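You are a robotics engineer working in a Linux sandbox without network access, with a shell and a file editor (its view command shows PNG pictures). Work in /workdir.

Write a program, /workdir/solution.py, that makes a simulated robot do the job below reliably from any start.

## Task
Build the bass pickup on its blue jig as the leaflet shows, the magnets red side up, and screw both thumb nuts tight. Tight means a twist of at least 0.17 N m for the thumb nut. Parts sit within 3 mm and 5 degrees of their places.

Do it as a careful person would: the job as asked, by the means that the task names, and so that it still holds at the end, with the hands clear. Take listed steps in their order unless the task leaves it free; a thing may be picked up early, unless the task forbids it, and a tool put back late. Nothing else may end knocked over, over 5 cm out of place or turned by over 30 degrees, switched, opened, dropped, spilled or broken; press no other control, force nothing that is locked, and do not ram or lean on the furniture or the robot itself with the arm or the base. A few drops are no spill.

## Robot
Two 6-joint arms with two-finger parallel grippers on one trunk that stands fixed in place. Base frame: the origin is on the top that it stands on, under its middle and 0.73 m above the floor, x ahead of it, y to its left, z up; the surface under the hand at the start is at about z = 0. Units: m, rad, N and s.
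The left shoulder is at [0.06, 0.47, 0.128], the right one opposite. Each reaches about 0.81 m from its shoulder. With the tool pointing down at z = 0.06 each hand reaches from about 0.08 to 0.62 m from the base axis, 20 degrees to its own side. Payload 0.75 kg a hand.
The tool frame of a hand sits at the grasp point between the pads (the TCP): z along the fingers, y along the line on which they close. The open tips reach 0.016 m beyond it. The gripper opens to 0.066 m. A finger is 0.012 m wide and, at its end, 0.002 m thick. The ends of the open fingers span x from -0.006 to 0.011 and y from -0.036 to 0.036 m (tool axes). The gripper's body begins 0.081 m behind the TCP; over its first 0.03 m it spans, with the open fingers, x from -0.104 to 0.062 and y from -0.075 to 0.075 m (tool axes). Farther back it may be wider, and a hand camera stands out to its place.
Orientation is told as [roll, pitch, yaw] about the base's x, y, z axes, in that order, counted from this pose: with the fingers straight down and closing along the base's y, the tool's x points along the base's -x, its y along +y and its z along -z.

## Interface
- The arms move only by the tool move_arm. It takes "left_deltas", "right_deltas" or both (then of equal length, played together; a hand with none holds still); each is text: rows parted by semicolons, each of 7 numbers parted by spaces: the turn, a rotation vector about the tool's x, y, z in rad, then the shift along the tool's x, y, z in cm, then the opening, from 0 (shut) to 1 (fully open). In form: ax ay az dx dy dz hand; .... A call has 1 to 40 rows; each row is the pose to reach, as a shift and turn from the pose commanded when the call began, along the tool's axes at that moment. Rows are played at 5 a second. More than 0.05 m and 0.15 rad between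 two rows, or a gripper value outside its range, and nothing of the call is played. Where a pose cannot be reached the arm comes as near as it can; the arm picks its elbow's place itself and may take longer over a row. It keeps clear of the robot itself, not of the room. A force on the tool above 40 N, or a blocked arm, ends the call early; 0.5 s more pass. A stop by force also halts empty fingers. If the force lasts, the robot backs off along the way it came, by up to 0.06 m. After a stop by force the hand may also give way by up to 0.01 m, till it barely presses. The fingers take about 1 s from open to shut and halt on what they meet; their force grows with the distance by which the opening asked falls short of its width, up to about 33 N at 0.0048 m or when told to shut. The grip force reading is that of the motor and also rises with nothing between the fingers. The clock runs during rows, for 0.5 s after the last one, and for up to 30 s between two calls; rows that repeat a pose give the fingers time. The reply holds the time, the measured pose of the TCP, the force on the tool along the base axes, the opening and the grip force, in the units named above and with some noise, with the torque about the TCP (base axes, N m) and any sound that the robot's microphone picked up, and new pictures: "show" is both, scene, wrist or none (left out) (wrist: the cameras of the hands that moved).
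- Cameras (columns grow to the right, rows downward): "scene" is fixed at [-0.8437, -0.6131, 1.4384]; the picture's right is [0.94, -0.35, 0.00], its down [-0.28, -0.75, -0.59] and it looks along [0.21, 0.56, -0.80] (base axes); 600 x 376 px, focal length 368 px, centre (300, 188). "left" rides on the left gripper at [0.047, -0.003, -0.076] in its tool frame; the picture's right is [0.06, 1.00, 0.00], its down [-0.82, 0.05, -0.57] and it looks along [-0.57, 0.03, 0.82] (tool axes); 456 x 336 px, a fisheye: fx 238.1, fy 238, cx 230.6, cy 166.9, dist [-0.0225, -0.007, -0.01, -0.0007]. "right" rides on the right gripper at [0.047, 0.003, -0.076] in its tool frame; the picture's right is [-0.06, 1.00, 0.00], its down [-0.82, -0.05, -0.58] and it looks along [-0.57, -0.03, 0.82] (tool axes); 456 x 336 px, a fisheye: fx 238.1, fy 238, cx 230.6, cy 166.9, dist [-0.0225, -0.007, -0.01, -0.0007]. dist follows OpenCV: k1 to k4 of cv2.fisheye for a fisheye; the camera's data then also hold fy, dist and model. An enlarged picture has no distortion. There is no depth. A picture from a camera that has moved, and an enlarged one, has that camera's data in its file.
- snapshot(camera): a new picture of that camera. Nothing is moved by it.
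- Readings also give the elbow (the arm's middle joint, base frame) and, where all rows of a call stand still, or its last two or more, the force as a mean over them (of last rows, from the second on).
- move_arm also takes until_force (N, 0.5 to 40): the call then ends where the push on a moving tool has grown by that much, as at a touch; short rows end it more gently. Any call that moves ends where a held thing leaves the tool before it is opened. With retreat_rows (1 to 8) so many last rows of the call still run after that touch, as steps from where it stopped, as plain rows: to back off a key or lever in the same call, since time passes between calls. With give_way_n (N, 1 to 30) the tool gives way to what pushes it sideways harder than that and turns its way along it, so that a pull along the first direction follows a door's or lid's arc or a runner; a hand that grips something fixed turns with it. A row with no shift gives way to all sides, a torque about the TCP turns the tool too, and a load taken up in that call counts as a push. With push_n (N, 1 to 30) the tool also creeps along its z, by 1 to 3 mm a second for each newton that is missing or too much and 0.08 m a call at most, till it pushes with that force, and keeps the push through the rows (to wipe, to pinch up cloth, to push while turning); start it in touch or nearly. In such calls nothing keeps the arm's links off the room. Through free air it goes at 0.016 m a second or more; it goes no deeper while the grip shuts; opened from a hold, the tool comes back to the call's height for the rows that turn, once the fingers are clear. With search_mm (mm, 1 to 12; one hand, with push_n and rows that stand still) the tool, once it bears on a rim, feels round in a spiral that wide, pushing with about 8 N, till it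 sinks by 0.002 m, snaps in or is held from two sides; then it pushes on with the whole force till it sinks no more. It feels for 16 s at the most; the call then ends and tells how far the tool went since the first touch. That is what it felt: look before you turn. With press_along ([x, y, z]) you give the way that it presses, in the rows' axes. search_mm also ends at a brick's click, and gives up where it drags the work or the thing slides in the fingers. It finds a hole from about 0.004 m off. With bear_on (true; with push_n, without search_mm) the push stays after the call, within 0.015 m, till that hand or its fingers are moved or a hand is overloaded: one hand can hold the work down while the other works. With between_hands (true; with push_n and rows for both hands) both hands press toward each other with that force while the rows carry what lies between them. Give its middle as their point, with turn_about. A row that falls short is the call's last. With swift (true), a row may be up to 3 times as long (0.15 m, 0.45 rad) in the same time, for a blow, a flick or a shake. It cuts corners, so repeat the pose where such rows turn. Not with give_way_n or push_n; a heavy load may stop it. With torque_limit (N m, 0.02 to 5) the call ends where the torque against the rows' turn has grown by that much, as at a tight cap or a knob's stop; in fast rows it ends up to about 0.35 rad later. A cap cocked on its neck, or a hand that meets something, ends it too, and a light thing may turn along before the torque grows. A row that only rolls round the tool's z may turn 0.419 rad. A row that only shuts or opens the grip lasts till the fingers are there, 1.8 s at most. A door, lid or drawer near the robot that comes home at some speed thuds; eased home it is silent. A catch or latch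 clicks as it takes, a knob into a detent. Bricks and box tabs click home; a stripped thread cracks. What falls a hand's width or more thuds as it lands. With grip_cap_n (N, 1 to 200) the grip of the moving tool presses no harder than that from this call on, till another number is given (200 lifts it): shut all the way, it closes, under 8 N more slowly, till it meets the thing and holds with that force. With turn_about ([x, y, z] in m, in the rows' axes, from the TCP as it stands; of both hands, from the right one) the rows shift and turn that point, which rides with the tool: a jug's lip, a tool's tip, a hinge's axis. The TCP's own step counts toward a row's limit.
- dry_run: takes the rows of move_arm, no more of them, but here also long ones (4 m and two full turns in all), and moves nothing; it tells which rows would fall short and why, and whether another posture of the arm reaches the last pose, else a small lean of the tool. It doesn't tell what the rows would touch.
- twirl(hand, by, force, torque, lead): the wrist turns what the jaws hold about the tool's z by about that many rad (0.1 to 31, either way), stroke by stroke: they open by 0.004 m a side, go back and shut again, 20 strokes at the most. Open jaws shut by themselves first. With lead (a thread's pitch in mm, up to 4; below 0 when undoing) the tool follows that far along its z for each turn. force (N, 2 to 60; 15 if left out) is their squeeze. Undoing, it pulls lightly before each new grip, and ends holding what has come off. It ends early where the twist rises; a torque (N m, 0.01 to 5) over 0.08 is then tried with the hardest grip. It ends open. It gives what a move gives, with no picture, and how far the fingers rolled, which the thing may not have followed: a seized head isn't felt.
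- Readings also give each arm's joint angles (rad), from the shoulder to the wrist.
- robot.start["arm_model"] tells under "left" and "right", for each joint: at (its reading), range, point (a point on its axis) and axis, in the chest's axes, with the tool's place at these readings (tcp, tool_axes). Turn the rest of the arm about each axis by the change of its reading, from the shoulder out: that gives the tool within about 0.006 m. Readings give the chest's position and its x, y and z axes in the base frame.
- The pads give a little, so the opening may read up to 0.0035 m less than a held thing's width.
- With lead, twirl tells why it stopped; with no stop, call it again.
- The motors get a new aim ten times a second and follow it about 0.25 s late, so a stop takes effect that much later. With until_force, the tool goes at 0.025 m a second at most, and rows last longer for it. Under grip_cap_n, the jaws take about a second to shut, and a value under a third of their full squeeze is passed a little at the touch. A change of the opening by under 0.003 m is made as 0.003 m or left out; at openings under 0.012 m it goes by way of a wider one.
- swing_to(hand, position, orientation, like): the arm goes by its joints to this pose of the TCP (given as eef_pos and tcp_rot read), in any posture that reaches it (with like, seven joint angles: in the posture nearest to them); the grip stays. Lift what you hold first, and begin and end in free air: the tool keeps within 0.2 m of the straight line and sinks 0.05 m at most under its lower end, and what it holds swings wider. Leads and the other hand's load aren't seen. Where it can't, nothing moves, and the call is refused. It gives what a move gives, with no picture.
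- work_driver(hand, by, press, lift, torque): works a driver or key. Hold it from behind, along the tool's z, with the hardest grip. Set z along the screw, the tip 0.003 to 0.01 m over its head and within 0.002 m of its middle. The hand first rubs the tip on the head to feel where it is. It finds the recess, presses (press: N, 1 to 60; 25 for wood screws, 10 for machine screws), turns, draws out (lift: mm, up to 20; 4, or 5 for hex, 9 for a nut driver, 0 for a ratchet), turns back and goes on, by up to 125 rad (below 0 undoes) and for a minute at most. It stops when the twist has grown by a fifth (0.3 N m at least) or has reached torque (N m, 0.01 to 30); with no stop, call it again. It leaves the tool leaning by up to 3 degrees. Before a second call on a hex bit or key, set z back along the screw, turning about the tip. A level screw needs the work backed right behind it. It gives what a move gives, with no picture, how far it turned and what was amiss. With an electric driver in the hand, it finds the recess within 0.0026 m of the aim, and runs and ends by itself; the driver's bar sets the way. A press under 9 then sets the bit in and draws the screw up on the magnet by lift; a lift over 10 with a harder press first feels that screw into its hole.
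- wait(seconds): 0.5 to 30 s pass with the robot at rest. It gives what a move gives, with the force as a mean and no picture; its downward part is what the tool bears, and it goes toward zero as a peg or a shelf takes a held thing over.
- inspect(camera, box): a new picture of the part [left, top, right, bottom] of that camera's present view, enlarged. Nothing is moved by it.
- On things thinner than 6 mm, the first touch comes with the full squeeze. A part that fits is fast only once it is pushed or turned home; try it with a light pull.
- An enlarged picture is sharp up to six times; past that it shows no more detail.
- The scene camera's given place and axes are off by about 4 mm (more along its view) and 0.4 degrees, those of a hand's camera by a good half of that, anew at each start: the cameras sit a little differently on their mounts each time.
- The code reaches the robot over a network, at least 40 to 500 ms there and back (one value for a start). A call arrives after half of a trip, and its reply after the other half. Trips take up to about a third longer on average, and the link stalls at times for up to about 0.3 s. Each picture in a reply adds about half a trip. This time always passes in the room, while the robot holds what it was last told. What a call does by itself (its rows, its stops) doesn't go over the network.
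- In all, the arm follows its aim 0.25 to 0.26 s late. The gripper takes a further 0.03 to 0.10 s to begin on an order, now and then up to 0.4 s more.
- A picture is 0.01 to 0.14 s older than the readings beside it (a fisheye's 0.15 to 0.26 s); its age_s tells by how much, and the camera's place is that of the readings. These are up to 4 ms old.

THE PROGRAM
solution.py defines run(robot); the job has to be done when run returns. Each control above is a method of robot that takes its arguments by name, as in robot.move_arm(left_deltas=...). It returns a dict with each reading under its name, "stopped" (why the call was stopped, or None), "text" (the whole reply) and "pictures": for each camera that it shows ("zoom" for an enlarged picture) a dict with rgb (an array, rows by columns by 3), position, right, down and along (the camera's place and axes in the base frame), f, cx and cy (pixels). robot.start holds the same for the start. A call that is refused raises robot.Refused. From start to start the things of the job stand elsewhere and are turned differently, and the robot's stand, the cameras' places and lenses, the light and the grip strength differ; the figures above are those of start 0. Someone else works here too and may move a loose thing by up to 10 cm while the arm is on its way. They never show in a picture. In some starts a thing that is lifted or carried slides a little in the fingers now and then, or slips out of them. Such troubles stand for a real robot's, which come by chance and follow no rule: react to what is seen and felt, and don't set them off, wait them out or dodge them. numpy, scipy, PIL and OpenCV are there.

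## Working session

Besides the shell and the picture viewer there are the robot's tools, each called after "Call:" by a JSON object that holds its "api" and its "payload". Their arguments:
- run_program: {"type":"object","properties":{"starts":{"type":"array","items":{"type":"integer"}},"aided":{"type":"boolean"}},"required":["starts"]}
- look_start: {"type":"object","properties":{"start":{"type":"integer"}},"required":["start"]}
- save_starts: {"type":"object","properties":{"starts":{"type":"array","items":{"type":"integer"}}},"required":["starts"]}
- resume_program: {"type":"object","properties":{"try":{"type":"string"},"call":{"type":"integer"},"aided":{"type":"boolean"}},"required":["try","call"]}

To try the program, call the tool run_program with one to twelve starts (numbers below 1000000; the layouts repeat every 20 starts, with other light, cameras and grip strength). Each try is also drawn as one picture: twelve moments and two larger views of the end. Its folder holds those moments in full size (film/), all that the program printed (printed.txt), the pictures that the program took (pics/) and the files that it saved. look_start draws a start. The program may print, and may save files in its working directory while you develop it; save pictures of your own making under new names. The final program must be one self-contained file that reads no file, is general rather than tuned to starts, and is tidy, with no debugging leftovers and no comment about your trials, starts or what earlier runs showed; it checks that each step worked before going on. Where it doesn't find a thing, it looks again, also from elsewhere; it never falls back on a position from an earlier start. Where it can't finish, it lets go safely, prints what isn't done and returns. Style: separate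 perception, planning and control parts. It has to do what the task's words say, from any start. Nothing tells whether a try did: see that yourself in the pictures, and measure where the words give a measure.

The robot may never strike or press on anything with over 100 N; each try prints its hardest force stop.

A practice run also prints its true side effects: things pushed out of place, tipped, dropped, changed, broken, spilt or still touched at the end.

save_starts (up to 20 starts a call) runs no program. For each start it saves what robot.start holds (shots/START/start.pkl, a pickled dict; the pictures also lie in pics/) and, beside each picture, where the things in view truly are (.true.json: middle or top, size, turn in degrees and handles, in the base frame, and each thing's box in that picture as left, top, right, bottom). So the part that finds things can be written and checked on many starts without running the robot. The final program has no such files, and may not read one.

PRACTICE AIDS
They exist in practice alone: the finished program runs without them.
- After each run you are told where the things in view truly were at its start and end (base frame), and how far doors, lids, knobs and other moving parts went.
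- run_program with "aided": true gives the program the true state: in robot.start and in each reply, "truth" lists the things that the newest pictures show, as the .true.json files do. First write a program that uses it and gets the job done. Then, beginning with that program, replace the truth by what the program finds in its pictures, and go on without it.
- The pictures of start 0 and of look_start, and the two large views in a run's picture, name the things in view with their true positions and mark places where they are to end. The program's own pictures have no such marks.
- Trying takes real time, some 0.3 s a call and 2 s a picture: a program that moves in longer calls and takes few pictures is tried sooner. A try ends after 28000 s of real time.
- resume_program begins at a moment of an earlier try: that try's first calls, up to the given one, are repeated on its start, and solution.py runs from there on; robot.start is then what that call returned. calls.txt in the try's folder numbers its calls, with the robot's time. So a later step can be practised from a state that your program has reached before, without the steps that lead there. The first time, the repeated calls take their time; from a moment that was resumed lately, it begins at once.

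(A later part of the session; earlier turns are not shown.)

```bash
cd /workdir; cat src/60_scout.py; cat dev/t1.py dev/t4.py dev/rs.py
```

```text
# ======================================================================================
# Finding things with the hand cameras
# ======================================================================================

class Failure(Exception):
    """The job cannot go on."""


class Scout:
    """Calibrates the arms and keeps the bench's list of things up to date."""

    SURVEY_BOX = (130, 0, 330, 170)
    FINGER_BOX = (150, 100, 310, 240)
    # Views for the calibration: distance, and yaw and pitch of the left hand (the right one mirrors it).
    LANDMARK_VIEWS = ((0.2, 0, 0.3), (0.21, 1.3, 0), (0.26, -0.6, -0.3), (0.18, -1.57, 0), (0.26, -1.57, 0.35), (0.2, -2.9, 0))
    JIG_VIEWS = ((0.22, -2.6, 0), (0.2, -1.57, -0.15), (0.22, -0.6, -0.3))
    FAINT, LIKELY, CLEAR, SURE, PLAIN = 0.33, 0.38, 0.45, 0.55, 0.64    # scores of sightings
    # The scores needed from close by: broad parts also fit in part, a coil one hole off; a nut's rim is knurled.
    NEEDED = {PLATE: 0.73, FRAME: 0.73, COIL: 0.73, COVER: 0.65, NUT: 0.48}
    STAGGERS = (0.05, -0.05, 0.0)   # by how much the stations shift when a survey is repeated

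    def __init__(self, crew):
        self.crew, self.bench, self.planner = crew, crew.bench, crew.planner
        self.letdowns = []
        self.surveys = Counter()

    # ---- calibration ----

    def calibrate(self):
        """Each arm views its fingers, a flat landmark on its side and the jig from several postures."""
        calibration = Calibration(list(self.crew.arms))
        for arm, landmark in zip(self.crew.arms.values(), (FRAME, HOLDER)):
            self._view_landmark(calibration, arm, landmark, self.LANDMARK_VIEWS)
            view = arm.photograph(self.FINGER_BOX)
            calibration.add(view, acquire(view, fingers(view.width), view.tool, 8 * MM))
            self._view_landmark(calibration, arm, JIG, self.JIG_VIEWS)
        self.bench.place_jig(calibration.places[JIG])
        self.bench.fixed = [Thing(HOLDER, calibration.places[HOLDER])]
        say("calibrated", [(s.name, m[:3, 3] * 1e3) for s, m in calibration.places.items()], [k.errors * 1e3 for k in self.crew.arms])  # dev

    def _view_landmark(self, calibration, arm, shape, stances):
        """Adds the views to the calibration; starts over if they do not agree, as when the thing was moved."""
        side = np.sign(arm.linkage.shoulder[1])
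        for x, y in ((0.3, 0.0), (0.36, 0.06), (0.26, -0.06), (0.33, 0.12)):
            kept = len(calibration.records)
            known = shape in calibration.places
            if not known:
                m = self._spot(arm, shape, (x, side * (y + (0.06 if shape is JIG else 0.21))))
                if m is None:
                    continue
                calibration.places[shape] = m
            for distance, yaw, pitch in stances:
                m = calibration.places[shape]
                if self.crew.travel(arm, self.planner.viewpoint(arm.linkage, m[:3, 3], distance, side * yaw, pitch), 0.04):
                    view = arm.look_at(carry(m, shape.corners), 22 * MM)
                    found = self._fit_landmark(view, shape, m)
                    say(" landmark", shape.name, round(found.score, 2), difference(m, found.pose) * 1e3); show(view, found)  # dev
                    if found.score > 0.3:
                        calibration.add(view, found)
                        calibration.solve()
            if calibration.agreeing(kept) > len(stances) / 2:
                return
            del calibration.records[kept:]
            if not known:
                del calibration.places[shape]
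        raise Failure("the %s was not found" % shape.name)

    def _spot(self, arm, shape, place):
        """A landmark's rough pose, from one wide picture around the place; None if it does not show."""
        self.crew.travel(arm, self.planner.viewpoint(arm.linkage, np.r_[place, BOARD_TOP], 0.29, 0, row=85), 0.04)
        view = arm.photograph((100, 0, 360, 190))
        foot = np.r_[place, TOPS[shape] + shape.lowest(np.eye(4))]
        rough = search([view], shape, foot - (0.12, 0.14, 0), foot + (0.12, 0.14, 0), 4)
        found = max((self._fit_landmark(view, shape, level(s.pose)) for s in rough), key=lambda s: s.score, default=None)
        say(" spot", shape.name, [round(s.score, 2) for s in rough], found.score, found.pose[:3, 3] * 1e3); show(view, found)  # dev
        if found is None or found.score < 0.3:
            return None
        return raised(level(found.pose), TOPS[shape] - found.pose[2, 3])

    def find_jig(self, arm):
        """Finds the jig anew, in case it has been pushed or moved."""
        m = self._spot(arm, JIG, self.bench.jig[:2, 3])
        if m is not None:
            self.bench.place_jig(m)

    @staticmethod
    def _fit_landmark(view, shape, m):
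        """Fits a level landmark, trying several distances since the camera's height is not yet known."""
        starts = [shift(*share * (view.eye - m[:3, 3])) @ m for share in (0, -0.05, 0.05)]
        spread = np.r_[[0.02] * 3, [0.02 if shape is JIG else 0.1] * 3]
        return max((acquire(view, shape, start, 35 * MM, 0.14, spread=spread) for start in starts), key=lambda s: s.score)

    # ---- surveys ----

    def _views_of(self, stations, distance):
        """A picture from each station: a point on the board and the yaw to look at it with."""
        views = []
        for target, yaw in stations:
            target = np.r_[target, BOARD_TOP]
            nearest = self.crew.arm_for(target)
            for arm in sorted(self.crew.arms.values(), key=lambda arm: arm is not nearest):
                if self.crew.travel(arm, self.planner.viewpoint(arm.linkage, target, distance, yaw, row=85), arm.FULL_WIDTH):
                    views.append(arm.photograph(self.SURVEY_BOX))
                    break
        return views

    def survey(self, shapes, stagger=0.0, height=21 * MM):
        """Looks over the whole bench for the parts of these shapes that are not accounted for."""
        x, y = self.bench.board[:2, 3]
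        columns = y + stagger + np.array([-0.35, -0.19, -0.03, 0.13, 0.29])
        stations = []
        for side in (columns[columns < 0], columns[columns >= 0][::-1]):
            facing = -np.sign(side[0]) * 3.0
            rows = [(x + dx + stagger / 3, column) for k, column in enumerate(side) for dx in (-0.08, 0.07)[::(-1) ** k]]
            stations += [(target, 0.0) for target in rows] + [(target, facing) for target in rows[::-1]]
        views = self._views_of(stations, 0.29)
        for shape in shapes:
            self._take_stock(shape, views, np.array([0.08, y - 0.47, 0]), np.array([x + 0.2, y + 0.42, height]))
        if not self.bench.free_spots:
            self.bench.free_spots = free_spots(views, self.bench.board)

    def _views_around(self, place, span, height):
        """Views of a place from all round, and the corners of the box to search in them."""
        side = -np.sign(self.crew.arm_for(place).linkage.shoulder[1])
        views = self._views_of([(place[:2], side * yaw) for yaw in (-1.4, 0, 1.5, 3.0)], 0.15 + 1.2 * span)
        return views, np.r_[place[:2] - span, 0], np.r_[place[:2] + span, height]

    def search_around(self, shape, place, span, height=21 * MM):
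        """Looks for a part around a place, and at the parts there that it may have pushed."""
        views, low, high = self._views_around(place, span, height)
        for part in [part for part in self.bench.loose if np.linalg.norm((part.middle - place)[:2]) < span + part.shape.radius / 2]:
            self.bench.loose.remove(part)
            box = np.r_[part.middle[:2] - 20 * MM, 0], np.r_[part.middle[:2] + 20 * MM, max(21 * MM, part.shape.lowest(part.pose))]
            again = self._sightings(part.shape, part.shape.lies, 4, views, *box)
            self.bench.loose.append(again[0] if again and again[0].score > self.PLAIN else part)
        self._take_stock(shape, views, low, high)

    def _take_stock(self, shape, views, low, high):
        """Lists the missing parts of a shape that the views show; what is not plain gets a closer look first."""
        for lies in self._kinds_of_lie(shape):
            missing = self._missing(shape)
            if missing <= 0:
                return
            sightings = self._sightings(shape, lies, 60 if shape is POLE else 10 + 6 * missing, views, low, high)
            for found in itertools.islice(filter(self.bench.admits, sightings), missing + 3):
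                if found.score < self.PLAIN or lies_down(found):
                    found = self._look_closer(found, max(21 * MM, min(high[2], found.middle[2] + 10 * MM)))
                if found:
                    self.bench.loose.append(found)
                if self._missing(shape) <= 0:
                    return

    @staticmethod
    def _kinds_of_lie(shape):
        """A standing pole piece and a lying one look too unlike to be searched for in one go."""
        return [[lie] for lie in shape.lies] if shape is POLE else [shape.lies]

    def _look_closer(self, found, height):
        """A sighting as views from close by bear it out, or None."""
        shape = found.shape
        around = self._views_around(found.middle, max(0.02, 0.6 * shape.radius), height)
        closer = sorted((other for lies in self._kinds_of_lie(shape) for other in self._sightings(shape, lies, 6, *around)),
                        key=self.trust, reverse=True)
        least = 0.6 - 0.05 * self._letdowns_at(found) if shape is POLE else self.CLEAR
        best = next((other for other in closer if other.score > least and self.bench.admits(other)), None)
        if best is None:
            self.doubt(found)
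        return best

    def _sightings(self, shape, lies, count, views, low, high):
        """What may be parts of a shape in the box, the most trusted first."""
        stack = self.bench.stack()
        sunk = 3 * MM * (shape is PLATE)        # so thin a part could else hide its edges in other things' tops
        for view in views:
            view.others = stack + [Thing(thing.shape, raised(thing.pose, -sunk)) for thing in self.bench.fixed + self.bench.loose]
        admits = partial(self.bench.admits, slack=0.07 * shape.radius)
        sightings = search(views, shape, low, high, count, lies, admits, stack if high[2] > JIG_TOP else [])
        sightings = [found for found in sightings if found.score > self.FAINT and self.bench.admits(found)]
        for found in sightings:
            found.score -= self._oddness(views, found)
            found.pose = self.bench.grounded(shape, shape.squared(right_way_up(views, found).pose, (14 if shape is MAGNET else 8) * DEG))
        say(" stock", shape.name, len(views), [(round(s.score, 2), *np.round(s.middle * 1e3).astype(int).tolist()) for s in sorted(sightings, key=self.trust, reverse=True)[:count // 6 + 2]])  # dev
        return sorted((found for found in sightings if found.score > self.FAINT), key=self.trust, reverse=True)

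    def _oddness(self, views, found, listed_as=None):
        """What comes off the score of a sighting that floats, may be a wooden rest, or takes the frame for the plate."""
        wooden = found.shape in (POLE, MAGNET) and tint(views, found)[1] > 0.25
        holed = found.shape is PLATE and fit(views, FRAME, found.pose, CLOSE, 0.6 * MM).score > 0.62
        if found.shape is PLATE and found.score > 0.6: say("  as frame", found.middle * 1e3, fit(views, FRAME, found.pose, CLOSE, 0.6 * MM).score)  # dev
        return 0.3 * wooden + 0.6 * holed + 0.15 * self.bench.floats(found, listed_as)

    def _missing(self, shape):
        """How many parts of a shape are neither built in nor surely found."""
        return (sum(seat.shape is shape and seat not in self.bench.built for seat in SEATS)
                - sum(self.trust(part) > self.SURE for part in self._listed(shape)))

    def _listed(self, shape):
        return [part for part in self.bench.loose if part.shape is shape]

    def trust(self, part):
        """A part's score, less what earlier failures at that place take off."""
        return part.score - 0.2 * self._letdowns_at(part)

    def _letdowns_at(self, part):
        return sum(other.shape is part.shape and np.linalg.norm(other.middle - part.middle) < 6 * MM for other in self.letdowns)

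    def candidates(self, shape):
        """The loose parts of a shape, after a survey if there is no likely one. Of those that are sure, the tilted
        and the ones near the trunk come first, as the later seats allow fewer grasps."""
        if all(self.trust(part) < self.LIKELY for part in self._listed(shape)) and self.surveys[shape] < len(self.STAGGERS):
            self.survey([shape], self.STAGGERS[self.surveys[shape]], self.bench.safe_height())
            self.surveys[shape] += 1
        return sorted(self._listed(shape),
                      key=lambda part: (-min(self.trust(part), self.SURE), part.middle[0] + abs(part.pose[2, 2])))

    def doubt(self, part):
        self.letdowns.append(Thing(part.shape, part.pose))

    def look_again(self, part):
        """Strikes a part that is not as listed; one that was surely there is looked for around its place."""
        self.bench.loose.remove(part)
        was_sure = self.trust(part) > self.SURE
        self.doubt(part)
        if was_sure:
            self.search_around(part.shape, part.middle, 0.11, max(21 * MM, part.middle[2]))

    # ---- close looks ----

    def sight_part(self, arm, part, m):
        """A loose part as the hand sees it from close by, or None if it is not there."""
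        shape = part.shape
        starts = [m] + [shape.turned(m, tip) for tip in shape.tips]
        view = arm.look_at(np.vstack([carry(start, shape.corners) for start in starts]), 8 * MM)
        view.others = self.bench.things(but=part)
        swing = 0.0 if shape.is_round and abs(m[2, 2]) > 0.9 else 0.07

        def attempt(start):
            return acquire(view, shape, start, 7 * MM, swing, spread=spread_at(start, 6 * MM, 3 * MM, 0.08, 0.1), blur=3.0)

        found = fit_lying([view], m) if lies_down(part) else best_attempt(attempt, shape, m)
        if lies_down(part): say("  lying", found.score, fit([view], POLE, found.pose, CLOSE, 0.6 * MM).score, difference(m, found.pose) * 1e3)  # dev
        flat = shape.squared(found.pose, (12 if shape is MAGNET else 5) * DEG)
        if flat is not found.pose:
            flat = fit([view], shape, flat, spread_at(flat, 2 * MM, 2 * MM, 0.006, 0.05), 0.6 * MM)
            found = flat if flat.score > found.score - 0.1 else found
        if shape.doubles:
            found = right_way_up([view], found)
        say("  sight", shape.name, round(found.score, 2), found.count, difference(m, found.pose) * 1e3); show(view, found)  # dev
        if stands_up(found):
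            found.score = max(found.score, (end_face(view, found.pose) or 0.0) - 0.1)
        needed = self.NEEDED.get(shape, self.SURE)
        needed = max(min(needed, self.SURE), needed - 0.05 * self._letdowns_at(part)) + self._oddness([view], found, part)
        near = np.linalg.norm(found.middle - carry(m, shape.middle)) < 30 * MM
        return found if near and found.score > needed and found.count > 20 else None

    def sight_jig(self, view, seat, jig, screens, span):
        """The jig, judged by the part that guides this seat; it keeps the given pose if that does not show."""
        shape, offset = (JIG, np.eye(4)) if seat.guide is None else (seat.guide.shape, seat.guide.offset)
        view.others = self.bench.stack(jig, but=[seat.guide]) + screens
        spread = spread_at(jig, span, min(span / 2, 2.5 * MM), 0.005, 3 * max(span, 5 * MM))
        found = acquire(view, shape, jig @ offset, span, 12 * (span - 5 * MM) * (span > 5 * MM), spread=spread)
        say("  stack", shape.name, round(found.score, 2), found.count, difference(jig @ offset, found.pose) * 1e3)  # dev
        self.last = found  # dev
        return Thing(JIG, found.pose @ inverse(offset) if found.score > self.LIKELY else jig, found.score)

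    def sight_held(self, view, load, span, screens):
        """The part in the hand, in the tool's frame; it keeps the given pose if it does not show."""
        view.others = screens
        shape, m, axes = load.shape, view.tool @ load.pose, load.pose[:3, :3] ** 2
        pivot = 0.06 if shape.is_round else 30 * span
        spread = np.sqrt(np.r_[np.square([span, 0.5 * MM, span]) @ axes, np.square([0.03, pivot, 0.03]) @ axes])
        attempt = partial(acquire, view, shape, span=span, spread=spread)
        if shape.is_round:      # its tilt shows so faintly that it has to be clearly borne out
            pads = view.tool @ shift(*FINGERTIP - 3 * MM * UP)
            pivoted = (attempt(pads @ pitch @ inverse(pads) @ m) for pitch in pitches(-46, -36, -26, -16, -8, 8, 16, 26, 36, 46))
            found = clearly_best(attempt(m), pivoted)
        else:
            found = best_attempt(partial(attempt, swing=2 * pivot, axis=view.tool[:3, 1]), shape, m)
        say("  held", load.shape.name, round(found.score, 2), found.count, difference(m, found.pose) * 1e3)  # dev
        self.last_held = found  # dev
        return Thing(load.shape, inverse(view.tool) @ found.pose if found.score > self.LIKELY else load.pose, found.score)

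    def sight_fit(self, arm, seat, jig, span):
        """The jig and the held part in one picture, so that the arm's own errors drop out."""
        corners = carry(arm.tool @ arm.load.pose, seat.shape.corners)
        view = arm.look_at(np.vstack([corners, self._surroundings(seat, jig)]), 3 * MM + span)
        load = self.sight_held(view, arm.load, span, self.bench.stack(jig))
        found = self.sight_jig(view, seat, jig, [Thing(seat.shape, view.tool @ load.pose)], span)
        show(view, self.last, self.last_held)  # dev
        return found, load

    @staticmethod
    def _surroundings(seat, jig):
        """What a picture has to show for the seat's guide to be found in it."""
        if seat.guide is None:
            return carry(jig, JIG.corners[JIG.corners[:, 0] * seat.offset[0, 3] >= 0])
        return carry(jig @ seat.offset, block(max(25 * MM, seat.shape.radius), 14 * MM, 0, -3 * MM))

    def sight_nut(self, arm, m):
        """The nut on its stud; it keeps the pose that it was last seen at if it does not show."""
        view = arm.look_at(carry(m, NUT.corners), 8 * MM)
        view.others = [thing for thing in self.bench.stack() if thing.shape is not NUT]
        spread = spread_at(m, 2 * MM, 3 * MM, 0.01, 0.015)
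        found = max((acquire(view, NUT, raised(m, rise * MM), 3 * MM, spread=spread) for rise in (1, -1.5)), key=Sighting.support)
        say("  nut", round(found.score, 2), found.count, (found.pose - m)[:3, 3] * 1e3, "in tool", (inverse(arm.tool) @ found.pose)[:3, 3] * 1e3); show(view, found)  # dev
        return level(found.pose) if found.score > self.LIKELY else m

    # ---- checks of what has been built ----

    def check(self, arm, seats, jig):
        """Checks that the seats hold their parts, from more sides where in doubt. A seat that does not
        counts as empty again, and its part is looked for."""
        seen = {seat: [] for seat in seats}
        for yaw in (None, 0.0, 1.57, -1.57, 0.8):
            if yaw is not None:
                middle = carry(jig, np.mean([seat.offset[:3, 3] for seat in seats], axis=0))
                self.crew.travel(arm, self.planner.viewpoint(arm.linkage, middle, 0.15, yaw), arm.FULL_WIDTH)
            view = arm.look_at(np.vstack([self._surroundings(seat, jig) for seat in seats]), 6 * MM)
            for seat in seats:
                seen[seat].append(self._sight_seated(view, seat, jig))
            seats = [seat for seat in seats if not self._bear_out(seen[seat], seat)]
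            if not seats:
                return
        for seat in seats:
            self.bench.built.remove(seat)
        for seat in seats:
            best = max(seen[seat], key=Sighting.support)
            if best.score > self.SURE and best.pose[2, 3] > 0:
                self.bench.loose.append(replace(best, pose=self.bench.jig @ seat.offset @ best.pose))
            else:
                self.search_around(seat.shape, carry(jig, seat.offset[:3, 3]), 0.07, self.bench.safe_height())

    def _sight_seated(self, view, seat, jig):
        """What shows in a seat or over it, with its pose in the seat's frame."""
        jig = self.sight_jig(view, seat, jig, [], 3 * MM).pose
        m = jig @ seat.offset
        sunk = 2 * MM * (seat.shape is MAGNET)      # the frame must not screen what lies flush in it
        view.others = self.bench.stack(raised(jig, -sunk), but=[seat])
        spread = spread_at(m, 0.6 * MM, 3 * MM, 0.03, 0.015)
        found = acquire(view, seat.shape, m, 1.5 * MM * (seat.shape.radius > 30 * MM), spread=spread, blur=1.0)
        if found.score < 0.8:
            higher = [fit([view], seat.shape, raised(m, rise), spread, 1.2 * MM) for rise in np.arange(2 * MM, seat.entry + 2 * MM, 2 * MM)]
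            found = max([found] + higher, key=Sighting.support)
        if seat.shape is MAGNET and redness([view], found.pose) <= 0:
            found.score = 0.0
        say("  seated", seat.shape.name, round(found.score, 2), found.count, difference(m, found.pose) * 1e3, SEATS.index(seat)); show(view, self.last, found)  # dev
        return replace(found, pose=inverse(m) @ found.pose)

    def _bear_out(self, sightings, seat):
        """Whether one good sighting or two fair ones show a part at home in its seat."""
        scores = [found.score for found in sightings
                  if found.count > 12 and np.hypot(*found.pose[:2, 3]) < 2.5 * MM and tilt(found.pose) < 3 * DEG
                  and abs(found.pose[2, 3]) < min(2.2 * MM, 0.4 * seat.entry)]
        return sum(2 if score > 0.72 else score > 0.6 for score in scores) >= 2
from rs import *
import sol,sys,time
from multiprocessing import Pool
def job(a):
    run,lo,hi,state,shape,place,span,*true=a;out=[]
    sol.say=lambda *a:out.append(' '.join(map(sol._fmt,a))) if shape in str(a[1]) else None
    b,V,T=research(run,lo,hi,state);sh=SHAPES[shape]
    V=[v for v in V if abs(v.lens.focal-V[-1].lens.focal)<1]
    true=np.array(true[0])*1e-3 if true else None
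    b.bench.loose=[p for p in b.bench.loose if p.shape is not sh or (sh is POLE and np.linalg.norm(p.middle-true)>0.02)]
    if sh is POLE: b.scout._missing=lambda s:1-len([p for p in b.bench.loose if p not in keep]);keep=list(b.bench.loose)
    if sh is MAGNET: b.scout._missing=lambda s:1-len(b.scout._listed(s))
    place=np.r_[place,0.03];t=time.time()
    b.scout._views_around=lambda p,s,h:(V[:4],np.r_[p[:2]-s,0],np.r_[p[:2]+s,h])
    b.scout._take_stock(sh,*b.scout._views_around(place,span,b.bench.safe_height())) if sh is POLE else b.scout.search_around(sh,place,span,b.bench.safe_height())
    out.append('%s views %d %.0fs '%(run,len(V),time.time()-t)+str([(np.round(np.array(t['centre'])*1e3).tolist(),t.get('yaw'),t.get('tilt')) for t in (T or []) if t['name']==shape and np.linalg.norm(np.array(t['centre'][:2])-place[:2])<span+.02 and sh is not POLE]))
    for p in b.scout._listed(sh)[-1:]:
        t=time.time();m=b.planner.plan(p,[s for s in SEATS if s.shape is sh and s not in b.bench.built][0])
        out.append('  part %s up %s score %.2f plan %.1fs %s'%(np.round(p.middle*1e3),p.pose[2,:3].round(2),p.score,time.time()-t,m and sol._fmt(describe(b,m))+(' SKIM' if m.grasp in SKIMMING_GRASPS else '')))
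    return '\n'.join(out)
J=[('025_start59',107,114,92,'baseplate',(.286,.128),.11),('025_start48',104,111,92,'baseplate',(.308,.064),.11),('025_start49',161,168,148,'spacer frame',(.329,.058),.11),
('025_start44',217,224,203,'bar magnet',(.383,.135),.11),('025_start44',226,233,203,'bar magnet',(.419,.193),.02),
('025_start41',95,103,112,'pole piece',(.16,-.236),.05,(160,-236,5)),('025_start45',320,328,337,'pole piece',(.19,-.05),.05,(190,-50,17))]
if __name__=='__main__':
    for o in Pool(2).imap(job,[J[int(k)] for k in sys.argv[1:]] or J): print(o,flush=True)
from rs import *
import sol,sys,time
from collections import Counter
b,V,T=research('025_start41',571,572,570)
b.bench.loose=[p for p in b.bench.loose if p.shape is not POLE]
m=shift(.159,-.236,.006)@rot_y(np.pi/2)@shift(*-POLE.middle);p=Thing(POLE,m);b.bench.loose.append(p);P=b.planner;seat=SEATS[13]
print(len(b.bench.free_spots),b.bench.board[:3,3]);C=Counter()
for name in('_over_part','_over_spot','_over_seat','_to_seat'):
    def w(f,name=name):
        def g(*a):
            t=time.process_time();r=f(*a);C[name,r is not None]+=1;C[name,'t']+=time.process_time()-t;return r
        return g
    setattr(P,name,w(getattr(P,name)))
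for lab,fn in(('seat',lambda:P._to_seat(p,m,seat)),('up',lambda:P._to_spot(p,seat,rolls(0))),('same',lambda:P._to_spot(p,seat,[pose(POLE.twins(m)[0,:3,:3])]))):
    P.deadline=time.process_time()+30;t=time.time();C.clear();r=fn();print(lab,round(time.time()-t,1),r and sol._fmt(describe(b,r)),dict(C))
"""views of a re-search in a recorded run, with the bench state before it"""
from rv import *
import time
def research(run, lo, hi, state):
    d=min(glob.glob('/workdir/runs/'+run+'*'),key=len);log=LOG(d);st=log[0][2]
    S=pickle.load(open(d+'/states.pkl','rb'))[state]
    class R: start=st
    b=Builder(R);restore(b,S);arms={a.side:a for a in b.crew.arms.values()};V=[];n=0;T=None
    for name,kw,r in log[1:]:
        if name=='mark': continue
        if name=='resume': n=kw['n']
        else: n+=1
        if n>hi: break
        if 'left_eef_pos' in r:
            for a in arms.values(): a.read(r)
        if name=='inspect' and n>=lo:
            a=arms[kw['camera']];v=View(r['pictures']['zoom'],a.linkage,a.q.copy(),a.width);v.n=n;V.append(v);T=r.get('truth') or T
    return b,V,T
```

```bash
cd /workdir; cat src/00_head.py src/10_parts.py src/30_kin.py
```

```text
"""Builds the bass pickup on its jig with two soft arms and their hand cameras.

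The file has five parts: geometry, part models, perception, planning and control,
followed by the job itself. Poses are 4 x 4 matrices in the base frame, lengths in m.
"""
import itertools
import time
from collections import Counter
from dataclasses import dataclass, replace
from functools import cached_property, lru_cache, partial

import cv2
import numpy as np
from scipy.optimize import least_squares
from scipy.spatial import ConvexHull
from scipy.spatial.transform import Rotation

cv2.setNumThreads(1)

# ======================================================================================
# Geometry
# ======================================================================================

MM = 1e-3
DEG = np.pi / 180
UP = np.array([0.0, 0.0, 1.0])
TOOL_DOWN = np.diag([-1.0, 1.0, -1.0])


def pose(rotation=None, position=(0, 0, 0)):
    m = np.eye(4)
    if rotation is not None:
        m[:3, :3] = rotation
    m[:3, 3] = position
    return m


def shift(x=0.0, y=0.0, z=0.0):
    return pose(None, (x, y, z))


def turn(rotvec):
    return pose(cv2.Rodrigues(np.array(rotvec, float))[0])


def rot_x(angle):
    return turn((angle, 0, 0))


def rot_y(angle):
    return turn((0, angle, 0))


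def rot_z(angle):
    return turn((0, 0, angle))


def inverse(m):
    return pose(m[:3, :3].T, -m[:3, :3].T @ m[:3, 3])


def nudge(six):
    """The pose with this shift and rotation vector."""
    return pose(turn(six[3:6])[:3, :3], six[:3])


def rotvec_of(m):
    return Rotation.from_matrix(m[:3, :3]).as_rotvec()


def difference(a, b):
    """The shift and rotation vector that lead from a to b, along a's axes."""
    step = inverse(a) @ b
    return np.r_[step[:3, 3], rotvec_of(step)]


def carry(m, points):
    return np.asarray(points) @ m[:3, :3].T + m[:3, 3]


def unit(v):
    return v / (np.linalg.norm(v, axis=-1, keepdims=True) + 1e-12)


def heading(m):
    return np.arctan2(m[1, 0], m[0, 0])


def tilt(m):
    return np.arccos(np.clip(m[2, 2], -1, 1))


def wrap(angle):
    return (angle + np.pi) % (2 * np.pi) - np.pi


def level(m):
    """The upright pose with the same place and heading."""
    return shift(*m[:3, 3]) @ rot_z(heading(m))


def gap(a, b):
    return np.linalg.norm(a[:3, 3] - b[:3, 3])


def raised(m, height):
    return shift(z=height) @ m


def angle_about(axis, a, b):
    """The turn about the axis that takes direction a to direction b."""
    return np.arctan2(axis @ np.cross(a, b), a @ b - (a @ axis) * (b @ axis))

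# ======================================================================================
# Part models. A part's origin is the middle of its top face, x runs along its length.
# ======================================================================================

BOARD_TOP, HOLDER_TOP, JIG_TOP = 12 * MM, 20 * MM, 40 * MM
REST_HEIGHT = 8 * MM
STUD_X, STUD_TOP = 60 * MM, 27 * MM
POLE_X = np.array([-28.5, -9.5, 9.5, 28.5]) * MM
ROW_Y = 11.6 * MM
PEG_X = 39.5 * MM
SLOT_X = 19.5 * MM


def segment(a, b, contrast=0, rim=False, spacing=2 * MM):
    """Edge samples: point, tangent, contrast (1: the face on the left is the brighter one),
    and whether they show only as a rim against what lies behind the part."""
    a, b = np.array(a, float), np.array(b, float)
    count = max(3, round(np.linalg.norm(b - a) / spacing))
    share = (np.arange(count)[:, None] + 0.75) / (count + 0.5)
    return np.c_[a + share * (b - a), np.tile([*unit(b - a), contrast, rim], (count, 1))]


def rectangle(half_x, half_y, z, x=0.0, hole=False, **kind):
    corners = [(x + sx * half_x, sy * half_y, z) for sx, sy in ((-1, -1), (1, -1), (1, 1), (-1, 1))]
    corners = corners[::-1] if hole else corners
    return np.vstack([segment(a, b, **kind) for a, b in zip(corners, corners[1:] + corners[:1])])


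def uprights(half_x, half_y, top, bottom, **kind):
    return np.vstack([segment((sx * half_x, sy * half_y, top), (sx * half_x, sy * half_y, bottom), **kind)
                      for sx in (-1, 1) for sy in (-1, 1)])


def circle(x, y, z, radius, count=16, hole=False, contrast=0, rim=False):
    a = (np.arange(count) + 0.5) * 2 * np.pi / count
    way = -1 if hole else 1
    return np.c_[x + radius * np.cos(a), y + radius * np.sin(a), np.full(count, z),
                 -way * np.sin(a), way * np.cos(a), np.tile([0, contrast, rim], (count, 1))]


def block(half_x, half_y, top, bottom, x=0.0):
    """Corners of a box."""
    return np.array(list(itertools.product((x - half_x, x + half_x), (-half_y, half_y), (top, bottom))))


def drum(radius, top, bottom, x=0.0):
    """Corners of a prism that stands for a cylinder."""
    return np.vstack([circle(x, 0, z, radius)[:, :3] for z in (top, bottom)])


def bounding_planes(corners):
    """Rows (normal, offset) with normal . p + offset <= 0 inside the corners' hull."""
    return np.unique(np.round(ConvexHull(corners).equations, 7), axis=0)


def moved_planes(m, planes):
    return planes @ inverse(m)


def blocked(points, eye, planes, margin):
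    """Which points the convex body, grown by the margin, hides from the eye."""
    at_point = points @ planes[:, :3].T + planes[:, 3] - margin
    at_eye = planes[:, :3] @ eye + planes[:, 3] - margin
    with np.errstate(divide="ignore", invalid="ignore"):
        crossing = at_point / (at_point - at_eye)
    enter = np.where((at_point > 0) & (at_eye <= 0), crossing, 0.0).max(axis=1)
    leave = np.where((at_point <= 0) & (at_eye > 0), crossing, 1.0).min(axis=1)
    return (enter < leave) & ~((at_point > 0) & (at_eye > 0)).any(axis=1)


class Shape:
    """A thing as the cameras see it (edges, round flanks) and as fingers meet it (convex lumps).

    lies: the attitudes in which it is looked for; doubles: turns that leave it looking much the same;
    tips: small topplings and shifts that a first fit may miss; two_faced: it may go in either way up.
    """

    def __init__(self, name, edges, lumps, flanks=(), tone="colour", lies=(np.eye(4),), doubles=(), tips=(),
                 is_round=False, two_faced=False, middle=None):
        self.name = name
        self.edges = np.vstack(edges) if edges else None
        self.flanks = flanks
        self.lumps = lumps
        self.tone = tone
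        self.lies, self.doubles, self.tips = lies, doubles, tips
        self.is_round, self.two_faced = is_round, two_faced
        self.solids = [bounding_planes(lump) for lump in lumps]
        self.corners = np.vstack(lumps)
        self.middle = (self.corners.min(axis=0) + self.corners.max(axis=0)) / 2 if middle is None else np.array(middle)
        self.radius = np.linalg.norm(self.corners - self.middle, axis=1).max()

    def outline(self, eye):
        """The edges that can be seen from the eye, which is given in the part's frame."""
        edges = [self.edges]
        for x, radius, top, bottom in self.flanks:
            towards = eye[:2] - (x, 0)
            spread = np.arccos(min(1.0, radius / (np.linalg.norm(towards) + 1e-9)))
            if spread > 0.3:
                foreshortening = np.linalg.norm(eye - (x, 0, top)) / np.linalg.norm(towards)
                for side in (-1, 1):
                    a = np.arctan2(towards[1], towards[0]) + side * spread
                    px, py = x + radius * np.cos(a), radius * np.sin(a)
                    edges.append(segment((px, py, top), (px, py, bottom), spacing=0.6 * MM * max(2, foreshortening)))
        edges = np.vstack(edges)
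        probes = edges[:, :3] + 3 * MM * edges[:, 7:] * unit(edges[:, :3] - eye)
        hidden = np.zeros(len(edges), bool)
        for planes in self.solids:
            hidden |= blocked(probes, eye, planes, -0.08 * MM)
        return edges[~hidden]

    def turned(self, m, rotation):
        """The pose m after a turn about the part's middle, in its own axes."""
        return m @ shift(*self.middle) @ rotation @ shift(*-self.middle)

    def lowest(self, m):
        return carry(m, self.corners)[:, 2].min()

    def highest(self, m):
        return carry(m, self.corners)[:, 2].max()

    def twins(self, m):
        """The poses that cannot be told from m."""
        spins = np.array([0, np.pi])
        if self.is_round:
            spins = np.arange(24) * 15 * DEG + (np.arctan2(m[2, 1], m[2, 0]) if abs(m[2, 2]) < 0.999 else 0)
        flips = rolls(0, 180) if self.two_faced else rolls(0)
        return np.array([self.turned(m, rot_z(spin) @ flip) for flip in flips for spin in spins])

    def squared(self, m, slack=5 * DEG):
        """The pose m, laid flat on a face if it nearly is."""
        up = m[2, :3]
        flat = np.sign(up) * (np.abs(up) == np.abs(up).max())
        if self.is_round and not flat[2]:
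            flat = unit(up * (1, 1, 0))
        if flat @ up < np.cos(slack):
            return m
        return self.turned(m, turn(np.cross(flat, up)))

    @cached_property
    def skin(self):
        """Points along the lumps' edges, for clearance checks."""
        points = [self.corners, self.middle[None]]
        for lump in self.lumps:
            pairs = {tuple(sorted(pair)) for face in ConvexHull(lump).simplices for pair in itertools.combinations(face, 2)}
            for a, b in pairs:
                points.append(np.linspace(lump[a], lump[b], 2 + int(np.linalg.norm(lump[a] - lump[b]) / (4 * MM))))
        points = np.vstack(points)
        return points[np.unique(np.round(points / (2 * MM)), axis=0, return_index=True)[1]]


@dataclass(eq=False)
class Thing:
    """A shape at a pose. score: the share of its visible edges that the pictures bore out."""
    shape: Shape
    pose: np.ndarray
    score: float = 1.0

    @property
    def middle(self):
        return carry(self.pose, self.shape.middle)


def clearance(a, b):
    """About the gap between two things; below zero where they overlap."""
    apart = np.linalg.norm(a.middle - b.middle) - a.shape.radius - b.shape.radius
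    if apart > 15 * MM:
        return apart
    relative = inverse(b.pose) @ a.pose
    return min((points @ planes[:, :3].T + planes[:, 3]).max(axis=1).min()
               for points, solids in ((carry(relative, a.shape.skin), b.shape.solids),
                                      (carry(inverse(relative), b.shape.skin), a.shape.solids))
               for planes in solids)


def rolls(*degrees):
    return [rot_x(angle * DEG) for angle in degrees]


def pitches(*degrees):
    return [rot_y(angle * DEG) for angle in degrees]


def ear(side):
    """Edges of one of the cover's ears."""
    corners = np.array([(46.9 * side, -10, -13.5), (70 * side, -10, -13.5), (70 * side, 10, -13.5), (46.9 * side, 10, -13.5)])
    return np.vstack([segment(a, b) for a, b in zip(corners * MM, corners[1:] * MM)]
                     + [circle(side * STUD_X, 0, -13.5 * MM, 3.6 * MM, 12, True)])


JIG = Shape(
    "jig",
    [rectangle(85.1 * MM, 45.1 * MM, z * MM, contrast=1, rim=True, spacing=3 * MM) for z in (-2.8, -21.8)]
    + [circle(x, 0, 24.3 * MM, 3.1 * MM, 10, contrast=-1, rim=True) for x in (-STUD_X, STUD_X)],
    [np.vstack([block(85.1 * MM, 45.1 * MM, -2.8 * MM, -21.8 * MM), block(81.6 * MM, 41.6 * MM, 0, 0)])]
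    + [drum(3 * MM, STUD_TOP, 0, x) for x in (-STUD_X, STUD_X)],
    [(x, 3.1 * MM, 23 * MM, 14 * MM) for x in (-STUD_X, STUD_X)], tone="blue", middle=(0, 0, 0))

JIG_BLOCK = Shape("jig without its studs", [], JIG.lumps[:1])

HOLDER = Shape(
    "wooden holder",
    [rectangle(87.5 * MM, 42 * MM, 0, spacing=3 * MM)]
    + [circle(x * MM, y * MM, 0, 5.25 * MM, 16, True, 1) for x in (-67.5, -22.5, 22.5, 67.5) for y in (-25, 25)],
    [block(87.5 * MM, 42 * MM, 0, -8 * MM)])

PROPPED = rolls(0, 18, -18, 34, -34) + pitches(11, -11, 20, -20)      # how a broad part may lie: flat, or with one side on something

PLATE = Shape(
    "baseplate",
    [rectangle(70 * MM, 25 * MM, 0, spacing=3 * MM)] + [circle(x, 0, 0, 3.35 * MM, 14, True) for x in (-STUD_X, STUD_X)],
    [block(70 * MM, 25 * MM, 0, -1.4 * MM)], lies=PROPPED, tips=rolls(10, -10) + pitches(5, -5), two_faced=True)

FRAME = Shape(
    "spacer frame",
    [rectangle(70 * MM, 25 * MM, 0, contrast=1, spacing=3 * MM)]
    + [circle(x, y, 0, 5.1 * MM, 16, True, 1) for x in POLE_X for y in (-ROW_Y, ROW_Y)]
    + [circle(x, y, 0, 2.2 * MM, 8, True, 1) for x in (-PEG_X, PEG_X) for y in (-ROW_Y, ROW_Y)]
    + [circle(x, 0, 0, 3.25 * MM, 12, True, 1) for x in (-STUD_X, STUD_X)]
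    + [rectangle(17.35 * MM, 4.35 * MM, 0, x, True, contrast=1) for x in (-SLOT_X, SLOT_X)],
    [block(70 * MM, 25 * MM, 0, -8 * MM)], lies=PROPPED, tips=PLATE.tips, two_faced=True)

MAGNET = Shape(
    "bar magnet",
    [rectangle(16.35 * MM, 3.385 * MM, 0, contrast=1, spacing=1.2 * MM)]
    + [rectangle(16.8 * MM, 3.87 * MM, z, rim=True) for z in (-0.2 * MM, -7.8 * MM)],
    [block(16.85 * MM, 3.85 * MM, 0, -7.8 * MM)], doubles=rolls(90, 180, 270), tips=pitches(13, -13))

COIL = Shape(
    "wound coil",
    [rectangle(44 * MM, 11 * MM, z * MM, spacing=3 * MM) for z in (0, -14)]
    + [rectangle(44 * MM, 11 * MM, z * MM, spacing=6 * MM) for z in (-1.5, -12.5)]
    + [rectangle(41.5 * MM, 10 * MM, z * MM, spacing=6 * MM) for z in (-1.5, -12.5)]
    + [uprights(41.5 * MM, 10 * MM, -1.5 * MM, -12.5 * MM)]
    + [circle(x, 0, z, 5.05 * MM, 16, True) for x in POLE_X for z in (0, -14 * MM)]
    + [circle(x, 0, z * MM, r * MM, 10) for x in (-PEG_X, PEG_X) for z, r in ((-17.1, 1.9), (-14.1, 1.95))],
    [block(41.5 * MM, 10 * MM, -1.5 * MM, -12.5 * MM)]
    + [block(44 * MM, 11 * MM, z * MM, (z - 1.5) * MM) for z in (0, -12.5)]
    + [drum(1.9 * MM, -14 * MM, -17.9 * MM, x) for x in (-PEG_X, PEG_X)],
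    [(x, 1.9 * MM, -14.3 * MM, -17 * MM) for x in (-PEG_X, PEG_X)],
    lies=rolls(0, 20, -20, 40, -40, 90) + pitches(9, -9), doubles=rolls(180),
    tips=rolls(20, -20) + [shift(x=19 * MM), shift(x=-19 * MM)], middle=(0, 0, -7 * MM))

POLE = Shape(
    "pole piece",
    [circle(0, 0, z * MM, r * MM, 20) for z, r in ((0, 3.73), (-1.05, 4.72), (-23.95, 4.72), (-25, 3.73))],
    [np.vstack([drum(3.73 * MM, 0, -25 * MM), drum(4.72 * MM, -1.05 * MM, -23.95 * MM)])],
    [(0, 4.72 * MM, -1.5 * MM, -23.5 * MM)], lies=rolls(0, 90), is_round=True, two_faced=True,
    tips=rolls(8, -8) + pitches(8, -8) + [shift(x * MM, y * MM) for x, y in ((3, 0), (-3, 0), (0, 3), (0, -3))])

COVER = Shape(
    "pickup cover",
    [rectangle(46.9 * MM, 25.4 * MM, z, spacing=3 * MM) for z in (0, -16 * MM)]
    + [circle(x, y, 0, 5.5 * MM, 16, True) for x in POLE_X for y in (-ROW_Y, ROW_Y)] + [ear(-1), ear(1)],
    [block(46.9 * MM, 25.4 * MM, 0, -16 * MM), block(70 * MM, 10 * MM, -13.5 * MM, -16 * MM)], lies=PROPPED, tips=PLATE.tips)

NUT = Shape(
    "thumb nut",
    [circle(0, 0, z * MM, 11.8 * MM, 30) for z in (-0.3, -9.5)]
    + [circle(0, 0, z * MM, 3.3 * MM, 16, True) for z in (0, -26)] + [circle(0, 0, -25.7 * MM, 6 * MM, 20)],
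    [drum(11.8 * MM, 0, -9.5 * MM), drum(6 * MM, -9.5 * MM, -26 * MM)],
    [(0, 11.8 * MM, -1 * MM, -9 * MM), (0, 6 * MM, -11 * MM, -25 * MM)], lies=rolls(0, 70, 90, 180),
    tips=pitches(20, -20), is_round=True)

HAND = Shape("hand", [], [block(83 * MM, 75 * MM, -81 * MM, -115 * MM, -21 * MM),
                          block(21 * MM, 25 * MM, -62 * MM, -81 * MM, 50 * MM)])

FINGERTIP = np.array([3.55, 0, 16.0]) * MM      # midway between the fingers' ends, in the tool frame


def finger_corner(width, side, near, outer, back):
    """A corner of a wedge finger's cross-section, so far back from its end."""
    x = 5.0 * MM + 0.19 * back if near else -5.0 * MM - 0.355 * back
    y = width / 2 - 0.1 * MM + 0.1 * back + outer * (1.7 * MM + 0.375 * back)
    return FINGERTIP + (x, side * y, -back)


def fingers(width):
    """Both fingers at this opening, in the tool frame."""
    return finger_pair(round(width, 4))


@lru_cache(maxsize=512)
def finger_pair(width):
    edges, lumps = [], []
    for side in (-1, 1):
        corner = partial(finger_corner, width, side)
        edges += [segment(corner(1, 0, 0), corner(0, 0, 0), spacing=0.8 * MM),
                  segment(corner(1, 0, 0), corner(1, 1, 0)),
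                  segment(corner(0, 0, 0), corner(0, 0, 35 * MM), spacing=1.2 * MM),
                  segment(corner(1, 1, 0), corner(1, 1, 25 * MM), spacing=1.2 * MM)]
        lumps.append(np.array([corner(*c) for c in itertools.product((0, 1), (0, 1), (0, 75 * MM))]))
    return Shape("fingers", edges, lumps)


@dataclass(eq=False)
class Seat:
    """A part's place on the jig, and how it gets there.

    entry: how high above its place it first meets its guide; catch: how far it has to be in
    before it may be let go; guide: the seat of the part that guides it, or None for the jig;
    thread: how much of the way it has to be screwed; aside: how far to the side it comes down,
    to pass a close neighbour.
    """
    shape: Shape
    offset: np.ndarray
    entry: float
    catch: float
    guide: "Seat" = None
    thread: float = 0.0
    aside: float = 0.0


def leaflet_order():
    plate = Seat(PLATE, shift(z=1.4 * MM), STUD_TOP, 18 * MM)
    frame = Seat(FRAME, shift(z=10.5 * MM), STUD_TOP - 2.5 * MM, 18 * MM)
    magnets = [Seat(MAGNET, shift(x, 0, 10.5 * MM), 8 * MM, 2.5 * MM, frame) for x in (-SLOT_X, SLOT_X)]
    coils = [Seat(COIL, shift(0, y, 24.5 * MM), 4 * MM, 0.5 * MM, frame, aside=0.3 * y) for y in (ROW_Y, -ROW_Y)]
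    poles = [Seat(POLE, coil.offset @ shift(x, 0, 3 * MM), 22 * MM, 8 * MM, coil) for x in POLE_X for coil in coils]
    cover = Seat(COVER, shift(z=26.5 * MM), STUD_TOP - 10.5 * MM, 15 * MM)
    nuts = [Seat(NUT, shift(x, 0, 39 * MM), STUD_TOP - 13 * MM, 0, thread=5.5 * MM) for x in (-STUD_X, STUD_X)]
    return [plate, frame, *magnets, *coils, *poles, cover, *nuts]


SEATS = leaflet_order()


# ======================================================================================
# The arms' geometry and its calibration
# ======================================================================================

class Linkage:
    """An arm's joints, and how its true pose differs from what the motors read."""

    JOINTS = [0, 1, 3, 4, 5, 6]
    MOST_SWING, MOST_FOLD = 1.32, 2.45      # farther than this, shoulder and elbow near the trunk
    PLAY = np.array([0.015, 0.03, 0.03, 0.1, 0.05, 0.15])       # kept in hand for corrections, rad
    # Joint offsets, camera shift, camera turn, and sag of shoulder, elbow and wrist.
    EXPECTED = np.r_[np.zeros(12), 0.2, 0.25, 0.0]
    SPREAD = np.r_[[0.025] * 5, 0.05, [0.003] * 3, [0.005] * 3, 0.3, 0.3, 0.4]

    def __init__(self, start, side):
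        model = start["arm_model"][side]
        chest = pose(np.array(start["chest axes"]).T, start["chest position"])
        self.zero = np.array(model["at"])[self.JOINTS]
        self.limits = np.array(model["range"])[self.JOINTS] + (0.06, -0.06)
        self.limits[[0, 2], 1] = self.MOST_SWING, self.MOST_FOLD
        self.points = carry(chest, np.array(model["point"])[self.JOINTS])
        self.axes = unit(np.array(model["axis"])[self.JOINTS] @ chest[:3, :3].T)
        axes = Rotation.from_matrix(np.array(model["tool_axes"]).T).as_matrix()
        self.tool = chest @ pose(axes, model["tcp"])
        self.shoulder, elbow, wrist = self.points[[1, 2, 4]]
        self.upper, self.fore, self.hand = np.linalg.norm(np.diff([self.shoulder, elbow, wrist, self.tool[:3, 3]], axis=0), axis=1)
        self.signs = np.sign([self.axes[0] @ UP, 1, 1, self.axes[3] @ (wrist - elbow), 1, self.axes[5] @ self.tool[:3, 2]])
        self.origin = self.zero - self.signs * self._angles(self.tool)
        self.mount = inverse(self.tool) @ camera_pose(start["pictures"][side])
        self.errors = self.EXPECTED.copy()

    def forward(self, q):
        """The tool's pose and the Jacobian at these joint angles."""
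        m, points, axes = np.eye(4), np.empty((6, 3)), np.empty((6, 3))
        for j in range(6):
            points[j], axes[j] = carry(m, self.points[j]), m[:3, :3] @ self.axes[j]
            step = turn(self.axes[j] * (q[j] - self.zero[j]))
            step[:3, 3] = self.points[j] - step[:3, :3] @ self.points[j]
            m = m @ step
        m = m @ self.tool
        return m, np.vstack([np.cross(axes, m[:3, 3] - points).T, axes.T])

    def stretch(self, tool):
        """The share of its full length that the arm needs for this pose."""
        return np.linalg.norm(tool[:3, 3] - self.hand * tool[:3, 2] - self.shoulder) / (self.upper + self.fore)

    def _angles(self, tool):
        """The elbow-up solution, as plain angles between the links."""
        x, y, z = tool[:3, 3] - self.hand * tool[:3, 2] - self.shoulder
        azimuth, span = np.arctan2(y, x), np.linalg.norm((x, y, z))
        fold = np.arccos(np.clip((span ** 2 - self.upper ** 2 - self.fore ** 2) / (2 * self.upper * self.fore), -1, 1))
        slant = np.arccos(z / span) - np.arctan2(self.fore * np.sin(fold), self.upper + self.fore * np.cos(fold))
        out = np.array([np.cos(azimuth), np.sin(azimuth), 0])
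        forearm = np.sin(slant + fold) * out + np.cos(slant + fold) * UP
        hinge = unit(np.cross(forearm, tool[:3, 2]))
        return np.array([azimuth, slant, fold, angle_about(forearm, np.cross(UP, out), hinge),
                         angle_about(hinge, forearm, tool[:3, 2]), angle_about(tool[:3, 2], hinge, tool[:3, 1])])

    def joints_for(self, target):
        """The readings at which the tool truly has this pose, or None if it is out of range."""
        if self.stretch(target) > 0.993:
            return None
        q = wrap(self.origin + self.signs * self._angles(target))
        q = q - self.bend(q - self.errors[:6], self.errors)
        inside = (q > self.limits[:, 0]).all() and (q < self.limits[:, 1]).all()
        return q if inside and q[2] > self.origin[2] + 0.15 and q[4] > 0.25 else None

    def droop(self, q):
        """How far the arm's weight pulls each motor off its aim."""
        m, jacobian = self.forward(q)
        hand, wrist = (-jacobian[2] - np.cross(jacobian[3:].T, -back * m[:3, 2])[:, 2] for back in (0.13, 0.2))
        return hand * (0, 0.019, 0.046, 0.1, 0.07, 0) + np.eye(6)[1] * 0.036 * (wrist[1] - wrist[2])

    def bend(self, q, errors):
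        """True joint angles less read ones."""
        return errors[:6] + np.r_[0, errors[12:14], errors[14], errors[14], 0] * self.droop(q)

    def true_tool(self, q, errors=None):
        errors = self.errors if errors is None else errors
        return self.forward(q + self.bend(q, errors))[0]

    def true_mount(self, errors=None):
        errors = self.errors if errors is None else errors
        return nudge(errors[6:12]) @ self.mount

    def true_camera(self, q):
        return self.true_tool(q) @ self.true_mount()
```

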